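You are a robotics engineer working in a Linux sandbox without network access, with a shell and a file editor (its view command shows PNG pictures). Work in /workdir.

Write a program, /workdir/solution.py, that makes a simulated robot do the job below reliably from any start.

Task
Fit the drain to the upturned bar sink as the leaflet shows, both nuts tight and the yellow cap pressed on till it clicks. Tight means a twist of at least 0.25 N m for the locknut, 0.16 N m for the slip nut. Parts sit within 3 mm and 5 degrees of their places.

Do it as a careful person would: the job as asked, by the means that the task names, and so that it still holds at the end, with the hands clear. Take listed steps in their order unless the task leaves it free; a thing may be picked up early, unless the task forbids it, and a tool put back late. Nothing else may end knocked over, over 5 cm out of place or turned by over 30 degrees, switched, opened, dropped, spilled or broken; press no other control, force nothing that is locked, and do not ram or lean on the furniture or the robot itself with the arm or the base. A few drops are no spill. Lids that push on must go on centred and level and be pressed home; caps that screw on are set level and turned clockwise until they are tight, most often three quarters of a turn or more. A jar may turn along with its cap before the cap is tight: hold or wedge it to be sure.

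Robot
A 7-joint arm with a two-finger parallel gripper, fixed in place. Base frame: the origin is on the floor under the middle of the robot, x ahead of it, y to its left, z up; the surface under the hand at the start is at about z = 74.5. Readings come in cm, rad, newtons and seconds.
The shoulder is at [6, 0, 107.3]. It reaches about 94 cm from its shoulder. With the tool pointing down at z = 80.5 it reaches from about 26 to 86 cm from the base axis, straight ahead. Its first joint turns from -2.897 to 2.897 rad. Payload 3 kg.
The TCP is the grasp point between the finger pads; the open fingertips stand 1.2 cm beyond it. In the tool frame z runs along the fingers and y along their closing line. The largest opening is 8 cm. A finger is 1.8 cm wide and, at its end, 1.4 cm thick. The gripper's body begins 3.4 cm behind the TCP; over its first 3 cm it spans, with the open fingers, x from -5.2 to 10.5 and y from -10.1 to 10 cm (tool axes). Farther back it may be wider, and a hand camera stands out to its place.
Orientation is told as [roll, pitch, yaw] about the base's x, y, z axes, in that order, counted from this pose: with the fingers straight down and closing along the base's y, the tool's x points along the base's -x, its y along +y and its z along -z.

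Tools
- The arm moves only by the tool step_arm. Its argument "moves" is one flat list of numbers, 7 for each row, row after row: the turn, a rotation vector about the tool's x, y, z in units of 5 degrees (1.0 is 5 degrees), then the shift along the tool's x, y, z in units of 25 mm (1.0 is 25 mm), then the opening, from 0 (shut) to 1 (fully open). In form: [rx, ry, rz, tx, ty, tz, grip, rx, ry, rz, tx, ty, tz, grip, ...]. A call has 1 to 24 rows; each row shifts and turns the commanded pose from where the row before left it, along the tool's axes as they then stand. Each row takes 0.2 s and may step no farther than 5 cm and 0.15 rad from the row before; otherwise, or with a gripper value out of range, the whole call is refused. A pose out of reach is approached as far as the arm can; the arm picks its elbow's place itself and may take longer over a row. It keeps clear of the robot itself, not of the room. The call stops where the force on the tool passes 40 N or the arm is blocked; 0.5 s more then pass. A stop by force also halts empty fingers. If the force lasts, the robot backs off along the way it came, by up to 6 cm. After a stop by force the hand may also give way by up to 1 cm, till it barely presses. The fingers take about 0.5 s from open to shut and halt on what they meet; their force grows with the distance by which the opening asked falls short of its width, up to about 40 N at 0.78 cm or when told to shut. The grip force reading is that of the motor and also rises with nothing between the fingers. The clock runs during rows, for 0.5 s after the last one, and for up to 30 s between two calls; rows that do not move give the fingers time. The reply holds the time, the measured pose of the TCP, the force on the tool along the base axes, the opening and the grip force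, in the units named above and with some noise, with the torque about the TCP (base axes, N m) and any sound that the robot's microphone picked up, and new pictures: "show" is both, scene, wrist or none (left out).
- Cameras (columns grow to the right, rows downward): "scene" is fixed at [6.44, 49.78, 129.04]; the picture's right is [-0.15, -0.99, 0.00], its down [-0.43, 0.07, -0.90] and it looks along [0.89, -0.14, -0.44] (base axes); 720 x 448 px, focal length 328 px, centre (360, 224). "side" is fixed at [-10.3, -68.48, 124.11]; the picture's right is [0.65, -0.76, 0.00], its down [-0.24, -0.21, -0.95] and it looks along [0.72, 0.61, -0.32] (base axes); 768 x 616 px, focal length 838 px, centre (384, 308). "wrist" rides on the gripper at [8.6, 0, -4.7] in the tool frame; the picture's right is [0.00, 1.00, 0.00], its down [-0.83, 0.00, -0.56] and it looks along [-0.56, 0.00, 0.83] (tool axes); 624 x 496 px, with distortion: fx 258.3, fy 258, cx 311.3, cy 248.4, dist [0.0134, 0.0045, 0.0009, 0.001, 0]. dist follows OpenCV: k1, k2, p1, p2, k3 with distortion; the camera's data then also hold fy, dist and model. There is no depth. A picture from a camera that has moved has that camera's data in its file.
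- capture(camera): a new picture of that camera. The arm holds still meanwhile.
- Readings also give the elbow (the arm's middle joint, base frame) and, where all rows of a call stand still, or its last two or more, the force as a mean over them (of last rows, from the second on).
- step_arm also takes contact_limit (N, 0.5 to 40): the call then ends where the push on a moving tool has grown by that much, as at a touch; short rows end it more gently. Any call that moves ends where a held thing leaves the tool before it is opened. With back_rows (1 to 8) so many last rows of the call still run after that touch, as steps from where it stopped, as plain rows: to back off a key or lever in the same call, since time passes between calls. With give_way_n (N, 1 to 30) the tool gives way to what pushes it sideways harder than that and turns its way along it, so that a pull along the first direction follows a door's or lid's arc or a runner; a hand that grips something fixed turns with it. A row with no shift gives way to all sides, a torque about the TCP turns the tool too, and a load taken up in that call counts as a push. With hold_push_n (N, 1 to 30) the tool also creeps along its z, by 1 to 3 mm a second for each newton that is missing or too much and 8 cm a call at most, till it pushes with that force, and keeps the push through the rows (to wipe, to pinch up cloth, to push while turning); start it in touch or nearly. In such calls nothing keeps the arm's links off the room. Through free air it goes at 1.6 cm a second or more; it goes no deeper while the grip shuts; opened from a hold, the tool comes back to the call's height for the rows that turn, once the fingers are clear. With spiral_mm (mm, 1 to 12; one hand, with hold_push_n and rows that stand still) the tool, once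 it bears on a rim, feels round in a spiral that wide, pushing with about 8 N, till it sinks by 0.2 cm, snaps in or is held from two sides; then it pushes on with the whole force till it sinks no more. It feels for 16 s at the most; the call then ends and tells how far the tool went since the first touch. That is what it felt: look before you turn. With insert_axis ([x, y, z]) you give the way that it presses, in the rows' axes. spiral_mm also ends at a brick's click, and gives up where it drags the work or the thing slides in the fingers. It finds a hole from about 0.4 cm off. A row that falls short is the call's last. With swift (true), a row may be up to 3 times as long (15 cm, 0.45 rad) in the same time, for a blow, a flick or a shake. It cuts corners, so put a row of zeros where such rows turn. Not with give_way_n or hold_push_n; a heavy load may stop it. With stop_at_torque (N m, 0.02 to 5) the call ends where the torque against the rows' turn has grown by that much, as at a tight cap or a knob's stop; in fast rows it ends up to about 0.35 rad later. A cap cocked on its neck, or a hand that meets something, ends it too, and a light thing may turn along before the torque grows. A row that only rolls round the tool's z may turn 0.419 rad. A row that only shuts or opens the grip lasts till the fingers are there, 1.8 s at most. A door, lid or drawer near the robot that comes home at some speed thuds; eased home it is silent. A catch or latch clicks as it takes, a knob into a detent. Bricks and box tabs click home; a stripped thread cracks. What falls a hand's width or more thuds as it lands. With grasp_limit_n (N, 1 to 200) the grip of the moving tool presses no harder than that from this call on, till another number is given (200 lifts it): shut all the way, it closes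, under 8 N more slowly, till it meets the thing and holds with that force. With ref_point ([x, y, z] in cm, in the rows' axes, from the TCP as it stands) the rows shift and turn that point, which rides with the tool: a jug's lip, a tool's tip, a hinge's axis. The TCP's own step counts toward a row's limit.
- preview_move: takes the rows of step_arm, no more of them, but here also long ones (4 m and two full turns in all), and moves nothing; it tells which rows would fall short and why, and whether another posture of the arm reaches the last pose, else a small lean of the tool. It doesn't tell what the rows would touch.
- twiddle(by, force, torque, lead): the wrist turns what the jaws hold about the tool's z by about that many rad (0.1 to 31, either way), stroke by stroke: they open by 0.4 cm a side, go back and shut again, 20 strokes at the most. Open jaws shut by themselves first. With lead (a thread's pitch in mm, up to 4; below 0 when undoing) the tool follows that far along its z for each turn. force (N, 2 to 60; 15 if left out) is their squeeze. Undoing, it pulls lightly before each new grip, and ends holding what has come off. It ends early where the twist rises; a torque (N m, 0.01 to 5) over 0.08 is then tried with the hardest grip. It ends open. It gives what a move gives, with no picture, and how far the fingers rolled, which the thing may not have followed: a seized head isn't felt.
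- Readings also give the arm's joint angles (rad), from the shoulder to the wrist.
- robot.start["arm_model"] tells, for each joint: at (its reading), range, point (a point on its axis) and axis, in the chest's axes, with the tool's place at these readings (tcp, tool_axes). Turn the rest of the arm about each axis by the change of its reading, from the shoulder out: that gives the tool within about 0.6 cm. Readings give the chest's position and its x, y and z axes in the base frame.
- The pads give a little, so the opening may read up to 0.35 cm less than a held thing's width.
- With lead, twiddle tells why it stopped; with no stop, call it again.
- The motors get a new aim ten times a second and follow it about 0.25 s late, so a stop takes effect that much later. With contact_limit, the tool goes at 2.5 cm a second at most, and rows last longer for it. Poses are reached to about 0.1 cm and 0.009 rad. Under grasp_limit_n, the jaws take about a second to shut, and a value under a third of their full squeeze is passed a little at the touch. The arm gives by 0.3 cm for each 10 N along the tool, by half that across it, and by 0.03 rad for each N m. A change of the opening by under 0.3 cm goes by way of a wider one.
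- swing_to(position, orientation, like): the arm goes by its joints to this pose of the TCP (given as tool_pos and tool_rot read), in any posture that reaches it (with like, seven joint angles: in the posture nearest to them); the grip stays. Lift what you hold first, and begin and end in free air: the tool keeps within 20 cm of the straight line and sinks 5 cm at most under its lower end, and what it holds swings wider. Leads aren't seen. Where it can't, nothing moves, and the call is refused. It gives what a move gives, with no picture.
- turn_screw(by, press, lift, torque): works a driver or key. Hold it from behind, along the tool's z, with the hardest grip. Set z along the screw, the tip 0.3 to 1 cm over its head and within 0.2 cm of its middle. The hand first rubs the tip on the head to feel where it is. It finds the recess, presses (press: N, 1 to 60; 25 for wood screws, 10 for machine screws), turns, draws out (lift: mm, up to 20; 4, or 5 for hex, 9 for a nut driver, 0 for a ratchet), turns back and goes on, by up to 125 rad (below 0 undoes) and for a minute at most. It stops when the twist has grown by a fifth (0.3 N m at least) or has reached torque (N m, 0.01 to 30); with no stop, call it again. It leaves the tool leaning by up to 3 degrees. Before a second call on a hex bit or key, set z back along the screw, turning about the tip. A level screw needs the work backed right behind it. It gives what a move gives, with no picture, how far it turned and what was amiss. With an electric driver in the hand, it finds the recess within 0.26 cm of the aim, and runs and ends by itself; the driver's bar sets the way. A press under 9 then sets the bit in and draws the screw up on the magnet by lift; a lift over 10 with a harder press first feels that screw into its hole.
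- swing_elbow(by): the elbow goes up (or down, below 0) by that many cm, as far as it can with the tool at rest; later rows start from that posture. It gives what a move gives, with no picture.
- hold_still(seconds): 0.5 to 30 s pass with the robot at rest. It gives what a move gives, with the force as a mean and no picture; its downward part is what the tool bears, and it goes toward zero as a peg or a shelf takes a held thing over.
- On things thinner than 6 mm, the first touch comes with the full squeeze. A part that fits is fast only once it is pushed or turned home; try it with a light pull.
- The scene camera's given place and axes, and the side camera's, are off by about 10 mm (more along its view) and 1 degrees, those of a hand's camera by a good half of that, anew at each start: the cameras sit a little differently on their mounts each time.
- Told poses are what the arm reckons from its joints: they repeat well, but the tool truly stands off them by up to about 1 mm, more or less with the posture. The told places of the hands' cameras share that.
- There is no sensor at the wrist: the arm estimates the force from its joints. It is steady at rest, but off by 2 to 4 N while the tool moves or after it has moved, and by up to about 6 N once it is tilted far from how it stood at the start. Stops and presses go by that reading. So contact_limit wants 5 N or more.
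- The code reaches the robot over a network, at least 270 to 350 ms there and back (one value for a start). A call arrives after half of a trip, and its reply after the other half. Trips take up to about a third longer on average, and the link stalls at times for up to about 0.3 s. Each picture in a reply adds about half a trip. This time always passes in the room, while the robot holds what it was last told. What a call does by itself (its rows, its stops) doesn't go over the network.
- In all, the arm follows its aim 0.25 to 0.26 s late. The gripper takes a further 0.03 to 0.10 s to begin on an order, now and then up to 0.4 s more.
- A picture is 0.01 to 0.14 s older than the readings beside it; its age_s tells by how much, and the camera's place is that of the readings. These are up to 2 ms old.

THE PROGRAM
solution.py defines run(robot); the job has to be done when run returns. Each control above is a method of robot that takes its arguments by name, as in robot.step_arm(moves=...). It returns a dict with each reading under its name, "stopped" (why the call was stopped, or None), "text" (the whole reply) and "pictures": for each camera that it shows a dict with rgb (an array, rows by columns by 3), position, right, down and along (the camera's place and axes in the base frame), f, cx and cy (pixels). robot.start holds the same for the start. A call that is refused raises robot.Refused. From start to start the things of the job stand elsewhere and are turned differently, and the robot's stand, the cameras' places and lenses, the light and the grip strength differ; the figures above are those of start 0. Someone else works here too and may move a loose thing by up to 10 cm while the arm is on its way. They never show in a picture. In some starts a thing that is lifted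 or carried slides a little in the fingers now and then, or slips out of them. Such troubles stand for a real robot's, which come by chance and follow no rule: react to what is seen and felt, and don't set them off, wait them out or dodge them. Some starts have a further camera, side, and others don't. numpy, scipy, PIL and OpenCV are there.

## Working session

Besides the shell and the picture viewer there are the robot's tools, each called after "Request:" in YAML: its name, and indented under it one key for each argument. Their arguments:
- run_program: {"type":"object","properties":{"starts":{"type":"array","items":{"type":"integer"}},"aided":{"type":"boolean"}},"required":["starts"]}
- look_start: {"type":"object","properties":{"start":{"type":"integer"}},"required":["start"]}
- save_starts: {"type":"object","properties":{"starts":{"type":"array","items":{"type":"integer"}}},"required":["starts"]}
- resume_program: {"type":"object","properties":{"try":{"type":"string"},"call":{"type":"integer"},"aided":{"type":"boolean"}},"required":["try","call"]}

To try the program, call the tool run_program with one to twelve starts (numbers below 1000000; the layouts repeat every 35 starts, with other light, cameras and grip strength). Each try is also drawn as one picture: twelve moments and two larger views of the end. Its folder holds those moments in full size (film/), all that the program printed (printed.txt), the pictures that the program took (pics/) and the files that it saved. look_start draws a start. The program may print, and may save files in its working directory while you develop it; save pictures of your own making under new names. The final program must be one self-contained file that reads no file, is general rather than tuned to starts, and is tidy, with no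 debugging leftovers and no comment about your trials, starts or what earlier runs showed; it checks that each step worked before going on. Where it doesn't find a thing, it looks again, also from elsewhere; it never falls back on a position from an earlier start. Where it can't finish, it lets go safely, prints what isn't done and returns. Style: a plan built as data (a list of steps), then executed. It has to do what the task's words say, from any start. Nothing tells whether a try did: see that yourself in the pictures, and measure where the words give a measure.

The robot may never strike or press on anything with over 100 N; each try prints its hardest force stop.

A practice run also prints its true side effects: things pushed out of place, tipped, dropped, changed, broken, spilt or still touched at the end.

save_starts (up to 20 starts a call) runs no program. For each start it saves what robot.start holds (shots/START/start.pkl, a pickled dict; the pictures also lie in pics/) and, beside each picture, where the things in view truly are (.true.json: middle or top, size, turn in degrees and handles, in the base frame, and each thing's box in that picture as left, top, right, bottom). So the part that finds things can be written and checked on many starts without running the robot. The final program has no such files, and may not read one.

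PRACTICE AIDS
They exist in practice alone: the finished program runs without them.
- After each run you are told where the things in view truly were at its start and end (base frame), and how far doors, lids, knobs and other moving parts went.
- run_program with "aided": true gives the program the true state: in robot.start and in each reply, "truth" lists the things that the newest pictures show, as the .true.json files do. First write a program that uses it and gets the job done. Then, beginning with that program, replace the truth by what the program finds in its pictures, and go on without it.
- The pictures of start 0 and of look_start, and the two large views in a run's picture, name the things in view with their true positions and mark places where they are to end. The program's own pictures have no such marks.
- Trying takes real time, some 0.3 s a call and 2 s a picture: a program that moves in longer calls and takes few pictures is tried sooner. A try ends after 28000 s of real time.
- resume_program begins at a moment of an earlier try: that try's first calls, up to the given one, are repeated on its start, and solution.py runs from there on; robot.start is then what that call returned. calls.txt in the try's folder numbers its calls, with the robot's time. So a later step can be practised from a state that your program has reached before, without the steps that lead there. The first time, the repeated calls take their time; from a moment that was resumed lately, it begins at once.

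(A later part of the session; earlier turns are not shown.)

```bash
cd /workdir && ls && ls dev src && wc -l src/*.py
```

```text
dev
pics
runs
shots
solution.py
src
start0
dev:
alltruth.py
base.py
build
ds.py
e1.py
e2.py
e3.py
e4.py
e5.py
e6.py
e7.py
e8.py
e9.py
ev1.py
harness.py
lay.py
mk
mock.py
mont.py
o
state.py
sub.py
survey.py
truths.pkl
vis.py
x1.py

src:
a_head.py
b_arm.py
c_room.py
d_view.py
e_shape.py
f_parts.py
g_find.py
h_pilot.py
i_scout.py
j_hand.py
k_job.py
  114 src/a_head.py
  153 src/b_arm.py
   83 src/c_room.py
   98 src/d_view.py
  140 src/e_shape.py
  109 src/f_parts.py
  182 src/g_find.py
  128 src/h_pilot.py
  143 src/i_scout.py
  214 src/j_hand.py
  324 src/k_job.py
 1688 total
```

```bash
cd /workdir && cat src/a_head.py src/b_arm.py src/c_room.py
```

```text
"""Fit the drain to the upturned bar sink, in the order of the leaflet.

Everything is found with the wrist camera, by fitting the outlines of the known
shapes to its pictures.  Lengths are in cm, angles in rad, forces in N.
"""
import math
from contextlib import contextmanager, suppress
from dataclasses import dataclass, field, replace

import cv2
import numpy as np
from scipy.optimize import least_squares
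from scipy.spatial.transform import Rotation

X, Y, Z = np.eye(3)
DOWN = np.diag([-1.0, 1.0, -1.0])        # the tool's axes with the fingers straight down
deg = math.radians

TABLE = 74.5
BOARD = TABLE + 1.2
PEG = BOARD + 0.8                        # the shoulder of a peg, on which a ring lies
SINK = BOARD + 10.35                     # the sink's bottom, which faces up
BOSS = SINK + 0.45                       # the flat round the drain
DRAIN = BOSS + 3.58                      # the drain's mouth
TIP = 1.18                               # from the TCP to the fingertips


class Setback(Exception):
    """Something went otherwise than planned; the step may be tried again."""


class Undone(Setback):
    """A part that was put on before is no longer in its place."""

    def __init__(self, part):
        super().__init__(f"the {part.name} is no longer in its place")
        self.part = part


class Failure(Exception):
    """The job cannot be finished."""


# ---------------------------------------------------------------- geometry

def norm(v):
    return float(np.linalg.norm(v))


def unit(v):
    return np.asarray(v, float) / max(norm(v), 1e-9)


def turn(vector):
    return cv2.Rodrigues(np.asarray(vector, float))[0]


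def rotvec(matrix):
    return Rotation.from_matrix(matrix).as_rotvec()


def angle(a, b):
    return math.acos(np.clip(unit(a) @ unit(b), -1, 1))


def align(a, b):
    """The shortest rotation that takes direction a to direction b."""
    axis = np.cross(a, b)
    return turn(unit(axis if norm(axis) > 1e-6 else np.cross(a, [0.6, 0.8, 0])) * angle(a, b))


def grid(*axes):
    return np.stack(np.meshgrid(*axes, indexing="ij"), -1).reshape(-1, len(axes))


@dataclass(frozen=True)
class Pose:
    p: np.ndarray
    R: np.ndarray = field(default_factory=lambda: np.eye(3))

    def __matmul__(self, other):
        return Pose(self.p + self.R @ other.p, self.R @ other.R)

    def __call__(self, points):
        return np.asarray(points, float) @ self.R.T + self.p

    @property
    def inverse(self):
        return Pose(-self.R.T @ self.p, self.R.T)

    @property
    def axis(self):
        return self.R[:, 2]

    def shifted(self, by):
        return Pose(self.p + by, self.R)

    def at_height(self, z):
        return Pose(np.array([self.p[0], self.p[1], z]), self.R)

    def back(self, distance):
        return self.shifted(-distance * self.axis)

    def turned(self, vector, about):
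        rotation = turn(vector)
        return Pose(about + rotation @ (self.p - about), rotation @ self.R)

    def towards(self, other, step=4.5, swing=0.14):
        """Evenly spaced poses from this one (left out) to the other."""
        w = rotvec(self.R.T @ other.R)
        n = max(1, math.ceil(norm(other.p - self.p) / step), math.ceil(norm(w) / swing))
        return [Pose(self.p + (other.p - self.p) * k / n, self.R @ turn(w * k / n))
                for k in range(1, n + 1)]


# ---------------------------------------------------------------- the arm

class Chain:
    """The arm's kinematics, to tell beforehand what it can reach and where its links go."""

    def __init__(self, start):
        model = start["arm_model"]
        chest = Pose(np.array(start["chest position"]), np.array(start["chest axes"]).T)
        self.at = np.array(model["at"])
        self.low, self.high = np.array(model["range"]).T
        self.points = chest(model["point"])
        self.axes = np.array([unit(chest.R @ axis) for axis in model["axis"]])
        self.tool = chest @ Pose(np.array(model["tcp"]), np.array(model["tool_axes"]).T)
        self.shoulder = self.points[0]

    def forward(self, q):
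        """The tool's pose, and a point and the direction of each joint's axis."""
        R, t, points, axes = np.eye(3), np.zeros(3), [], []
        for point, axis, change in zip(self.points, self.axes, q - self.at):
            points.append(R @ point + t)
            axes.append(R @ axis)
            R = R @ turn(axis * change)
            t = points[-1] - R @ point
        return Pose(t, R) @ self.tool, np.array(points), np.array(axes)

    def bearing(self, point):
        return math.atan2(point[1] - self.shoulder[1], point[0] - self.shoulder[0])

    def solve(self, goal, margin=0.1):
        """Joint angles, elbow up, that reach the goal with a margin to the limits; or None."""
        if norm(goal.back(21).p - self.shoulder) > 81:
            return None
        q = np.array([self.bearing(goal.back(15).p), 0.5, 0, 1.6, 0, 1.3, (self.low[6] + self.high[6]) / 2])
        for joint, column in ((4, 2), (5, 2), (6, 0)):
            pose, _, axes = self.forward(q)
            have, want = np.cross(axes[joint], pose.R[:, column]), np.cross(axes[joint], goal.R[:, column])
            q[joint] += math.atan2(np.cross(have, want) @ axes[joint], have @ want)
        low, high = self.low + margin, self.high - margin
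        low[3] = 0.5                     # the elbow is straight just under this
        free = np.array([1, 1, 0.15, 1, 1, 1, 1])
        for _ in range(30):
            q = np.clip(q, low, high)
            pose, points, axes = self.forward(q)
            error = np.r_[goal.p - pose.p, 25 * rotvec(goal.R @ pose.R.T)]
            if norm(error) < 0.1:
                return q
            jacobian = np.vstack([np.cross(axes, pose.p - points).T, 25 * axes.T]) * free
            step = free * (jacobian.T @ np.linalg.solve(jacobian @ jacobian.T + np.eye(6), error))
            q = q + step * min(1, 0.5 / np.abs(step).max())
        return None

    def links(self, q):
        """Points inside the forearm and the wrist, which are about 5.5 cm in radius."""
        pose, points, axes = self.forward(q)
        forearm = np.linspace(points[3], points[5], 8)
        return np.vstack([forearm, points[5] + 6 * axes[5], points[5] - 6 * axes[5],
                          [pose.back(d).p for d in (13, 17, 21, 25)]])


def box_points(low, high, spacing=1.4):
    """Points on the faces of a box."""
    points = grid(*(np.linspace(a, b, math.ceil((b - a) / spacing) + 1) for a, b in zip(low, high)))
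    return points[(np.isclose(points, low) | np.isclose(points, high)).any(1)]


HAND = np.vstack([box_points((-2.2, -10.1, -5.0), (2.2, 10.1, -3.45)),
                  box_points((-3.2, -10.1, -10.0), (3.2, 10.1, -5.0), 2.0),
                  box_points((-5.2, -2.0, -9.0), (-3.2, 2.0, -4.6)),
                  box_points((7.3, -1.6, -9.0), (10.6, 1.6, -4.6)),
                  box_points((3.2, -1.2, -11.0), (7.3, 1.2, -7.0))])


def finger_points(width):
    """Points on the two fingers, in the tool's frame: an array of 2 x n x 3."""
    one = np.array([(x, width / 2 + share * thickness, z)
                    for z, thickness in ((TIP, 1.4), (0.3, 1.4), (-0.6, 1.5), (-2.0, 2.1), (-3.4, 2.7))
                    for x in (-0.9, 0, 0.9) for share in (0, 0.5, 1)])
    return np.array([one, one * [1, -1, 1]])


def hand_points(width):
    return np.vstack([HAND, *finger_points(width)])


class Arm:
    """Moves the tool through absolute poses, and keeps the newest readings."""

    def __init__(self, robot):
        self.robot = robot
        self.chain = Chain(robot.start)
        self.opening = 8.0
        self.held = None                 # the part between the fingers
        self.hold = None                 # its pose in the tool's frame
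        self.clicks = 0
        self.read(robot.start)

    def read(self, reply):
        self.reply = reply
        self.pose = Pose(np.array(reply["tool_pos"], float),
                         Rotation.from_euler("xyz", reply["tool_rot"]).as_matrix() @ DOWN)
        self.joints = np.array(reply["joint angles"])
        self.width = reply["width"]
        self.clicks += any(line.startswith("heard") and ("snap" in line or "click" in line)
                           for line in reply["text"].splitlines())
        return reply

    def follow(self, path, rest=0, all_the_way=True, **options):
        """Step through the poses.  True if a limit of contact or torque, given in the options, ended it."""
        path = list(path) + [path[-1]] * rest
        while path:
            path = self.pose.towards(path[0], 4.9, 0.148) + path[1:]
            moves, before = [], self.pose
            for pose in path[:24]:
                moves += [*rotvec(before.R.T @ pose.R) / deg(5),
                          *before.R.T @ (pose.p - before.p) / 2.5, self.opening / 8]
                before = pose
            path = path[24:]
            why = self.read(self.robot.step_arm(moves=[float(m) for m in moves], **options))["stopped"]
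            if why and ("as much as was asked" in why or "by the amount asked" in why):
                return True
            if why and "left the tool" in why:
                raise Setback("the part slipped out of the fingers")
            if why:
                raise Setback("the arm was stopped: " + why)
            if norm(self.pose.p - before.p) > 3.0:
                if all_the_way:
                    raise Setback("the arm fell short")
                break
        return False

    def go(self, goal, step=4.5, rest=0):
        self.follow(self.pose.towards(goal, step), rest)

    def settle(self, goal, within=0.04):
        """Go to a pose in free air and trim off what is left of the error."""
        for _ in range(5):
            self.go(goal, step=2.0)
            if norm(self.pose.p - goal.p) < within:
                break

    def feel(self, goal, limit=7.0):
        """Creep to the goal; True if the tool met something on the way."""
        return self.follow(self.pose.towards(goal, step=0.25), contact_limit=limit)

    def nudge(self, by=(0, 0, 0), rest=0, **options):
        """Shift the commanded pose, which in contact is not the measured one."""
        return self.follow([self.pose.shifted(np.asarray(by, float))], rest, **options)

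    def grip(self, opening, force=200, rest=2):
        self.opening = opening
        self.nudge(rest=rest, grasp_limit_n=force)


# ---------------------------------------------------------------- what the hand must keep clear of

@dataclass(frozen=True)
class Block:
    """A box, rounded about its own z axis."""
    pose: Pose
    half: tuple
    rounding: float = 0.0

    def distance(self, points):
        d = np.abs((points - self.pose.p) @ self.pose.R) - self.half
        dx, dy = d[:, 0] + self.rounding, d[:, 1] + self.rounding
        side = (np.hypot(np.maximum(dx, 0), np.maximum(dy, 0))
                + np.minimum(np.maximum(dx, dy), 0) - self.rounding)
        return (np.hypot(np.maximum(side, 0), np.maximum(d[:, 2], 0))
                + np.minimum(np.maximum(side, d[:, 2]), 0))


PEGS = ((-7.5, 19.0), (2.0, 19.0))       # in the jig's frame, whose origin is under the drain


class Room:
    """The table, the jig with the sink, the leaflet and the parts seen so far."""

    def __init__(self, jig):
        self.jig = jig
        self.stack = DRAIN               # the top of what has been fitted
        self.parts = {}                  # part -> its pose, for those that lie about
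        cells = jig(grid(*[np.arange(-34.95, 35, 0.1)] * 2, [TABLE + 0.5]))
        tops = [np.where(block.distance(cells) < 0, block.pose.p[2] + block.half[2], TABLE)
                for block in self.supports()]
        self.heights = np.max(tops, 0).reshape(700, 700)

    @contextmanager
    def supposing(self, without, stack=None):
        """The room as it will be with some parts gone, and with more fitted."""
        before = self.parts, self.stack
        self.parts = {part: pose for part, pose in self.parts.items() if part not in without}
        self.stack = stack or self.stack
        try:
            yield
        finally:
            self.parts, self.stack = before

    def stand(self, u, v, half_u, half_v, top, rounding=0.0):
        middle = Pose(np.array([u, v, (TABLE + top) / 2]))
        return Block(self.jig @ middle, (half_u, half_v, (top - TABLE) / 2), rounding)

    def supports(self):
        return [self.stand(0, 0, 13.5, 31, BOARD), self.stand(0, 0, 13.0, 13.0, BOARD + 1.2),
                self.stand(0, 0, 10.6, 10.6, SINK, 3.5), self.stand(0, 0, 3.6, 3.6, BOSS, 3.6),
                *(self.stand(u, v, r, r, top, r) for u, v in PEGS for r, top in ((2.6, PEG), (2.17, PEG + 0.15)))]

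    def obstacles(self, but=None):
        leaflet = Pose(np.array([26.0, 30.0, 87.5]), turn(deg(20) * Y))
        return [self.stand(0, 0, 2.4, 2.4, min(self.stack, DRAIN + 1.0), 2.4),
                self.stand(0, 0, 1.9, 1.9, self.stack, 1.9), Block(self.jig @ leaflet, (7.0, 29.0, 14.5)),
                *(Block(pose @ Pose(part.middle), (part.radius, part.radius, part.height / 2), part.radius)
                  for part, pose in self.parts.items() if part is not but)]

    def ground(self, spots):
        """The height of what would carry a thing at each of these places (x, y)."""
        cells = ((spots - self.jig.p[:2]) @ self.jig.R[:2, :2] + 35) / 0.1
        return self.heights[tuple(np.moveaxis(np.clip(cells, 0, 699).astype(int), -1, 0))]

    def gaps(self, points, but=None):
        """How far each point is from everything but that part."""
        blocks = self.supports() + self.obstacles(but)
        return np.min([points[:, 2] - TABLE] + [block.distance(points) for block in blocks], 0)

    def gap(self, points, but=None):
        return self.gaps(points, but).min()

    def on_axis(self, point):
        """Whether a point is over the flat round the drain."""
        return norm((point - self.jig.p)[:2]) < 2.5

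    def in_sight(self, eye, points):
        """Which of the points the sink does not hide from the eye."""
        ray = points + np.linspace(0.04, 0.6, 12)[:, None, None] * (eye - points)
        return (ray[..., 2] > self.ground(ray[..., :2]) - 1.5).all(0)
```

```bash
cd /workdir && cat src/d_view.py src/e_shape.py src/f_parts.py
```

```text
# ---------------------------------------------------------------- pictures

BINS = 12                                # directions in which edges are told apart


def camera_pose(picture):
    axes = np.array([picture["right"], picture["down"], picture["along"]], float).T
    return Pose(np.array(picture["position"], float), Rotation.from_matrix(axes).as_matrix())


def sample(image, pixels):
    """The image's values at fractional pixels (column, row), of any shape."""
    flat = pixels.reshape(-1, 2)
    padded = np.zeros(((len(flat) // 1024 + 1) * 1024, 2), np.float32)
    padded[:len(flat)] = flat
    values = cv2.remap(image, padded.reshape(-1, 1024, 2), None, cv2.INTER_LINEAR, borderMode=cv2.BORDER_REPLICATE)
    return values.reshape(len(padded), -1)[:len(flat)].reshape(pixels.shape[:-1] + image.shape[2:])


class View:
    """A picture of the wrist camera, with its lens, its place and its edges."""

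    def __init__(self, picture, tool, width, trim, room=None):
        self.picture, self.tool, self.trim, self.room = picture, tool, trim, room
        self.told = camera_pose(picture)
        self.rgb = np.ascontiguousarray(picture["rgb"])
        self.size = np.array(self.rgb.shape[1::-1])
        r, g, b = cv2.split(cv2.GaussianBlur(np.sqrt(self.rgb.astype(np.float32) + 8), (0, 0), 0.8))
        grey = (r + g + b) / 3
        self.tones = cv2.merge([grey, 1.2 * (r - g), 1.2 * (g - b)])
        self.hues = 2 * np.log(cv2.merge([r / g, g / b, grey / np.median(grey)]))
        self.free = np.pad(np.ones(self.size[::-1] - 8, bool), 4)
        self.maps = {}
        self.screen = None               # a shape that hides what is behind it, and its origin
        for finger in finger_points(width):
            self.blank(tool(finger))

    def blank(self, points):
        """Leave out what these points, as a solid, hide."""
        hidden = np.zeros(self.free.shape, np.uint8)
        cv2.fillConvexPoly(hidden, cv2.convexHull(self.project(points).astype(np.int32)), 1)
        self.free &= cv2.dilate(hidden, np.ones((7, 7), np.uint8)) == 0

    @property
    def eye(self):
        return self.told @ Pose(self.trim[:3], turn(self.trim[3:6]))

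    def project(self, points):
        eye, lens = self.eye, self.picture
        local = (points - eye.p) @ eye.R
        depth = np.maximum(local[..., 2], 0.3)
        x, y = np.clip(local[..., 0] / depth, -3, 3), np.clip(local[..., 1] / depth, -3, 3)
        k1, k2, p1, p2, k3 = lens["dist"]
        r2 = x * x + y * y
        radial = 1 + r2 * (k1 + r2 * (k2 + r2 * k3))
        u = x * radial + 2 * p1 * x * y + p2 * (r2 + 2 * x * x)
        v = y * radial + p1 * (r2 + 2 * y * y) + 2 * p2 * x * y
        return np.stack([lens["f"] * u + lens["cx"], lens["fy"] * v + lens["cy"]], -1) - 0.5

    def sees(self, points):
        """Which points lie in or about the picture, near enough and not behind the sink."""
        seen = ((np.abs(self.project(points) - self.size / 2) < self.size / 2 + 20).all(-1)
                & (np.linalg.norm(points - self.eye.p, axis=-1) < (48 if self.room else 70)))
        if self.room:
            seen[seen] = self.room.in_sight(self.eye.p, points[seen] + 0.5 * Z)
        return seen

    def shows(self, points, pixels):
        """Which of n x m points, at these pixels, are not hidden."""
        shown = self.free[self.cells(pixels)]
        if self.screen:
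            shape, origin = self.screen
            shown = shown & ~shape.hides(points - origin, (self.eye.p - origin)[None])
        return shown

    def cells(self, pixels):
        """Row and column indices of pixels, held inside the picture."""
        whole = np.clip(np.rint(pixels), 0, self.size - 1).astype(int)
        return whole[..., 1], whole[..., 0]

    def edges(self, slack):
        """For each direction: how clear an edge there is within slack pixels, in per cent."""
        if slack not in self.maps:
            gx, gy = (cv2.Sobel(self.tones, cv2.CV_32F, *order, scale=1 / 8) for order in ((1, 0), (0, 1)))
            xx, xy, yy = (gx * gx).sum(2), (gx * gy).sum(2), (gy * gy).sum(2)
            strength = np.sqrt(np.hypot(xx - yy, 2 * xy))
            clear = strength ** 2 / (strength ** 2 + 0.12 ** 2)
            doubled = np.arctan2(2 * xy, xx - yy)
            disc = cv2.getStructuringElement(cv2.MORPH_ELLIPSE, (2 * slack + 1,) * 2)
            layers = []
            for k in range(BINS):
                layer = clear * np.maximum(np.cos(doubled - math.tau * k / BINS), 0) ** 3
                layer = cv2.GaussianBlur(cv2.dilate(layer, disc), (0, 0), 0.4 + 0.6 * slack)
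                layers.append(layer - 0.6 * cv2.blur(layer, (31, 31)))
            self.maps[slack] = np.rint(100 * np.array(layers)).astype(np.int8)
        return self.maps[slack]


# ---------------------------------------------------------------- shapes and how they look

def circle(radius, z, spacing):
    a = np.linspace(0, math.tau, max(12, round(math.tau * radius / spacing)), endpoint=False)
    return (np.c_[radius * np.cos(a), radius * np.sin(a), np.full(len(a), z)],
            np.c_[-np.sin(a), np.cos(a), np.zeros(len(a))])


def segment(a, b, spacing):
    a, b = np.array(a, float), np.array(b, float)
    n = max(1, round(norm(b - a) / spacing))
    return a + (b - a) * ((np.arange(n) + 0.5) / n)[:, None], np.tile(unit(b - a), (n, 1))


def polygon(corners):
    return tuple(zip(corners, corners[1:] + corners[:1]))


def rectangle(u0, u1, v0, v1, z):
    return polygon([(u0, v0, z), (u1, v0, z), (u1, v1, z), (u0, v1, z)])


def hexagon(flats, z):
    r = flats / math.sqrt(3)
    return polygon([(r * math.cos(deg(a)), r * math.sin(deg(a)), z) for a in range(0, 360, 60)])


@dataclass(frozen=True, eq=False)
class Shape:
    """A thing round its z axis, by the edges that it shows in a picture."""
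    rims: tuple = ()                     # circles: radius, height
    walls: tuple = ()                    # cylinders, seen by their flanks: radius, from, to
    lines: tuple = ()                    # straight edges: from, to
    solids: tuple = ()                   # tubes that hide what is behind: inner, outer, from, to

    def __add__(self, other):
        return Shape(self.rims + other.rims, self.walls + other.walls,
                     self.lines + other.lines, self.solids + other.solids)

    def outline(self, eyes, spacing):
        """For each of n eyes: m points on the edges, their directions, and which are seen."""
        fixed = [circle(*rim, spacing) for rim in self.rims] + [segment(*line, spacing) for line in self.lines]
        points, along = ([np.tile(np.vstack(part), (len(eyes), 1, 1))] for part in zip(*fixed))
        bearing, distance = np.arctan2(eyes[:, 1], eyes[:, 0]), np.hypot(eyes[:, 0], eyes[:, 1])
        shown = [np.ones(points[0].shape[:2], bool)]
        for radius, low, high in self.walls:
            flank = segment(Z * low, Z * high, 1.3 * spacing)[0]
            for side in (-1, 1):
                a = bearing + side * np.arccos(radius / np.maximum(distance, radius))
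                points.append(radius * np.c_[np.cos(a), np.sin(a), 0 * a][:, None] + flank)
                along.append(np.tile(Z, points[-1].shape[:2] + (1,)))
                shown.append(np.repeat(distance[:, None] > radius + 0.15 * np.abs(eyes[:, 2:]), len(flank), 1))
        points = np.concatenate(points, 1)
        return points, np.concatenate(along, 1), np.concatenate(shown, 1) & ~self.hides(points, eyes)

    def hides(self, points, eyes):
        rays = eyes[:, None] - points
        rise = np.where(np.abs(rays[..., 2]) < 1e-6, 1e-6, rays[..., 2])
        a = (rays[..., :2] ** 2).sum(-1) + 1e-9
        b = (rays[..., :2] * points[..., :2]).sum(-1)
        c = (points[..., :2] ** 2).sum(-1)
        hidden = np.zeros(points.shape[:2], bool)
        for inner, outer, low, high in self.solids:
            t0, t1 = (low + 0.03 - points[..., 2]) / rise, (high - 0.03 - points[..., 2]) / rise
            t0, t1 = np.maximum(np.minimum(t0, t1), 0), np.minimum(np.maximum(t0, t1), 1)
            near, start, end = (a * t * t + 2 * b * t + c for t in (np.clip(-b / a, t0, t1), t0, t1))
            hidden |= (t1 > t0) & (near < (outer - 0.04) ** 2) & (np.maximum(start, end) > (inner + 0.04) ** 2)
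        return hidden


def drawn(view, shape, places, turns, spacing):
    """The shape's edges in a view, for n poses: points, pixels, their normals, which are seen."""
    eyes = np.einsum("ni,nij->nj", view.eye.p - places, turns)
    points, along, seen = shape.outline(eyes, spacing)
    world = points @ turns.transpose(0, 2, 1) + places[:, None]
    pixels = view.project(world)
    along = view.project(world + 0.02 * along @ turns.transpose(0, 2, 1)) - pixels
    normals = along[..., ::-1] * [-1, 1] / (np.linalg.norm(along, axis=-1, keepdims=True) + 1e-9)
    return points, pixels, normals, seen & view.shows(world, pixels)


def support(views, shape, places, turns, slack, spacing):
    """How well the pictures bear out the shape's edges, for each of n poses; about 0 to 0.8."""
    total, count = np.zeros(len(places)), np.zeros(len(places))
    for view in views:
        some = view.sees(places)
        _, pixels, normals, seen = drawn(view, shape, places[some], turns[some], spacing)
        bins = np.rint(np.arctan2(normals[..., 1], normals[..., 0]) * BINS / math.pi).astype(int) % BINS
        total[some] += (view.edges(slack)[(bins, *view.cells(pixels))] * seen).sum(1, dtype=np.float32)
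        count[some] += seen.sum(1)
    return total / 100 / (count + 3 / spacing)


def nearest_edges(view, pixels, normals, reach):
    """How far along each normal the picture's edge lies, and how clear it is."""
    steps = np.arange(-reach - 1, reach + 1.01, 0.5)
    line = pixels[:, None] + steps[:, None] * normals[:, None]
    beside = (normals[:, ::-1] * [-1, 1])[:, None]
    profile = sum(sample(view.tones, line + k * beside) for k in (-1, 0, 1)) / 3
    slope = np.linalg.norm(profile[:, 2:] - profile[:, :-2], axis=-1)
    before, here, after = slope[:, :-2], slope[:, 1:-1], slope[:, 2:]
    clear = here ** 2 / (here ** 2 + 0.12 ** 2) * ((here >= before) & (here > after))
    best = np.argmax(clear * here ** 0.3 * np.exp(-(steps[2:-2] / reach) ** 2), 1)
    before, here, after, clear = (v[np.arange(len(best)), best] for v in (before, here, after, clear))
    return steps[2:-2][best] + 0.25 * (before - after) / np.minimum(before - 2 * here + after, -1e-6), clear


def refine(views, scene, spread, reaches=(5, 3, 3, 2, 2, 2)):
    """Least squares on the edges.  scene(x) gives the shapes with their poses for the
    unknowns x, which are about 0 with the given spread.  Returns x and, for each bit
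    of edge, how clearly it was found in its place."""
    spread = np.array(spread, float)
    x = np.zeros(len(spread))
    for reach in reaches:
        marks, offsets, clears = [], [], []
        for k, (shape, pose) in enumerate(scene(x)):
            for view in views:
                *all_of, seen = drawn(view, shape, pose.p[None], pose.R[None], 0.2)
                points, pixels, normals = (v[seen] for v in all_of)
                if len(points) and view.sees(pose.p[None])[0]:
                    offset, clear = nearest_edges(view, pixels, normals, reach)
                    marks.append((k, view, points, pixels, normals))
                    offsets.append(offset)
                    clears.append(clear)
        if not marks:
            return x, np.zeros(0)
        offset, clear = np.concatenate(offsets), np.concatenate(clears)
        columns = []
        for small in np.eye(len(x)) * 1e-3:
            moved = scene(x + small)
            columns.append(np.concatenate([((view.project(moved[k][1](points)) - pixels) * normals).sum(1) / 1e-3
                                           for k, view, points, pixels, normals in marks]))
        jacobian, step = np.array(columns).T, np.zeros(len(x))
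        for scale in (reach / 2, reach / 3, reach / 4, reach / 4):
            weighted = jacobian.T * (0.3 * clear / (1 + ((offset - jacobian @ step) / scale) ** 2))
            step = np.linalg.solve(weighted @ jacobian + np.diag(spread ** -2), weighted @ offset - x / spread ** 2)
        x = x + step
    scene(x)
    return x, clear * (np.abs(offset - jacobian @ step) < 1.0)


# ---------------------------------------------------------------- the things of the job

@dataclass(frozen=True, eq=False)
class Part:
    """A part as it stands the right way up, with its origin in the middle of its foot."""
    name: str
    shape: Shape
    radius: float
    height: float
    core: tuple                          # a circle inside its material: radius, height
    tint: tuple                          # its hues (see View), and how far they may be off
    width: float = 0.0                   # between the fingers
    pinch: float = 0.0                   # the height at which they take it
    depth: float = 0.0                   # how far their tips should go beyond that
    force: float = 0.0
    either_way_up: bool = False
    flats: bool = False

    @property
    def middle(self):
        return Z * self.height / 2

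    @property
    def thin(self):
        return self.height < 0.5

    @property
    def hull(self):
        return np.vstack([circle(self.radius, z, 0.5)[0] for z in (0, self.height / 2, self.height)])


def ring(inner, outer, height):
    return Shape(rims=((inner, height), (outer, height), (inner, 0.0), (outer, 0.0)),
                 solids=((inner, outer, 0.0, height),))


# The sink, from the middle of its bottom: two pads, the label and the foot of the boss.
MARKINGS = Shape(rims=((3.87, 0.0),),
                 lines=(rectangle(-5.0, 5.0, 4.6, 7.0, 0.06) + rectangle(-5.0, 5.0, -7.0, -4.6, 0.06)
                        + rectangle(-6.71, -4.89, -3.51, 3.51, 0.03)))
BARE_DRAIN = Shape(rims=((1.27, 3.86), (1.83, 3.97), (1.92, 2.45), (2.33, 2.3), (2.33, 0.53)),
                   walls=((1.92, 2.45, 3.7), (2.33, 0.53, 2.3)),
                   solids=((1.27, 1.92, 2.2, 3.86), (1.27, 2.33, 0.0, 2.3)))
DRAIN_AND_PIPE = BARE_DRAIN + Shape(solids=((0.0, 1.5, 4.0, 12.6),))
MARKINGS_ROUND = BARE_DRAIN + Shape(rims=MARKINGS.rims)
PEG_TOPS = Shape(lines=sum((polygon([tuple(p) for p in circle(2.2, PEG + 0.15 - SINK, 1.1)[0] + [u, v, 0]])
                            for u, v in PEGS), ()))
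BARE_SINK = Part("sink", MARKINGS + BARE_DRAIN, 4.0, 0.0, (5.8, 0.0), ((0.02, 0.0, 0.0), (0.15, 0.2, 2.0)))
SINK_IN_JIG = replace(BARE_SINK, shape=BARE_SINK.shape + PEG_TOPS)

GASKET = Part("rubber gasket", ring(2.4, 2.91, 0.3), 2.9, 0.3, (2.64, 0.15),
              ((0.04, 0.01, -0.8), (0.2, 0.2, 0.45)), width=0.57, pinch=0.15, depth=0.6, force=15,
              either_way_up=True)
FRICTION_RING = Part("friction ring", ring(2.4, 2.93, 0.2), 2.9, 0.2, (2.66, 0.1),
                     ((0.64, 0.15, -0.2), (0.28, 0.25, 1.0)), width=5.8, pinch=0.1, depth=0.48, force=10,
                     either_way_up=True)
LOCKNUT = Part("locknut",
               Shape(rims=((2.38, 1.0), (2.38, 0.0)), lines=hexagon(5.71, 1.0) + hexagon(5.71, 0.0),
                     solids=((2.38, 2.95, 0.0, 1.0),)),
               3.2, 1.0, (2.62, 0.5), ((0.05, 0.07, 0.0), (0.16, 0.24, 1.2)),
               width=5.68, pinch=0.55, depth=0.38, force=20, either_way_up=True, flats=True)
WASHER = Part("flanged washer",
              Shape(rims=((1.07, 1.15), (1.28, 1.15), (1.39, 0.28), (1.67, 0.18), (1.67, 0.0), (1.07, 0.0)),
                    walls=((1.36, 0.35, 1.1),), solids=((1.07, 1.36, 0.0, 1.15), (1.07, 1.67, 0.0, 0.18))),
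              1.66, 1.15, (1.22, 0.55), ((-0.35, -0.43, -0.4), (0.3, 0.3, 1.2)),
              width=2.67, pinch=0.75, depth=0.43, force=10)
TAILPIECE = Part("tailpiece",
                 Shape(rims=((1.41, 8.46), (1.55, 8.46), (1.88, 0.16)), walls=((1.57, 0.25, 8.4),),
                       solids=((1.41, 1.56, 0.0, 8.46),)),
                 1.85, 8.5, (1.5, 4.2), ((0.15, 0.2, -0.3), (0.5, 0.6, 3.0)),
                 width=3.15, pinch=6.8, depth=1.18, force=15)
SLIP_NUT = Part("slip nut",
                Shape(rims=((1.61, 1.8), (2.26, 1.8), (2.42, 0.05), (2.0, 0.0)), walls=((2.42, 0.05, 1.65),),
                      solids=((1.61, 2.3, 1.5, 1.8), (2.0, 2.4, 0.0, 1.65))),
                2.4, 1.8, (2.05, 1.4), ((0.04, 0.06, 0.2), (0.13, 0.17, 0.7)),
                width=4.75, pinch=0.95, depth=0.53, force=10)
CAP = Part("yellow cap",
           Shape(rims=((1.93, 1.6), (1.92, 0.0), (1.6, 0.0)), walls=((1.92, 0.0, 1.6),),
                 solids=((0.0, 1.92, 1.4, 1.6), (1.6, 1.92, 0.0, 1.6))),
           1.93, 1.7, (1.4, 1.1), ((0.15, 0.95, 0.0), (0.25, 0.42, 1.2)),
           width=3.8, pinch=0.85, depth=0.53, force=30)
PARTS = (FRICTION_RING, WASHER, CAP, GASKET, SLIP_NUT, LOCKNUT, TAILPIECE)    # the plainest to see first


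@dataclass(frozen=True)
class Seat:
    """Where a part goes, by the heights of its foot."""
    entry: float                         # where it first meets what is there
    let_go: float
    rest: float                          # where it then lies
    play: float                          # how much higher it may stop, or lie
    off: float                           # how far it may lie from the drain's axis
    tilt: float
    on: Part = None                      # what it is aimed at, if not the drain


SEATS = {
    GASKET: Seat(DRAIN, DRAIN + 0.3, BOSS, 2.6, 0.8, deg(40)),
    FRICTION_RING: Seat(DRAIN, BOSS + 0.5, BOSS + 0.3, 2.2, 0.8, deg(40)),
    LOCKNUT: Seat(DRAIN, BOSS + 1.75, BOSS + 1.4, 0.6, 0.3, deg(6)),
    WASHER: Seat(DRAIN, DRAIN - 0.13, DRAIN - 0.15, 0.35, 0.17, deg(6)),
    TAILPIECE: Seat(DRAIN + 1.0, DRAIN + 0.1, DRAIN + 0.1, 0.5, 0.4, deg(4), WASHER),
    SLIP_NUT: Seat(DRAIN + 8.6, DRAIN + 4.1, DRAIN - 0.4, 0.8, 0.3, deg(7), TAILPIECE),
    CAP: Seat(DRAIN + 8.6, DRAIN + 7.35, DRAIN + 7.3, 0.4, 0.4, deg(6), TAILPIECE),
}
LOCKNUT_HOME = BOSS + 0.5                # the heights of the nuts' feet when they are screwed down
SLIP_NUT_HOME = DRAIN - 1.1
```

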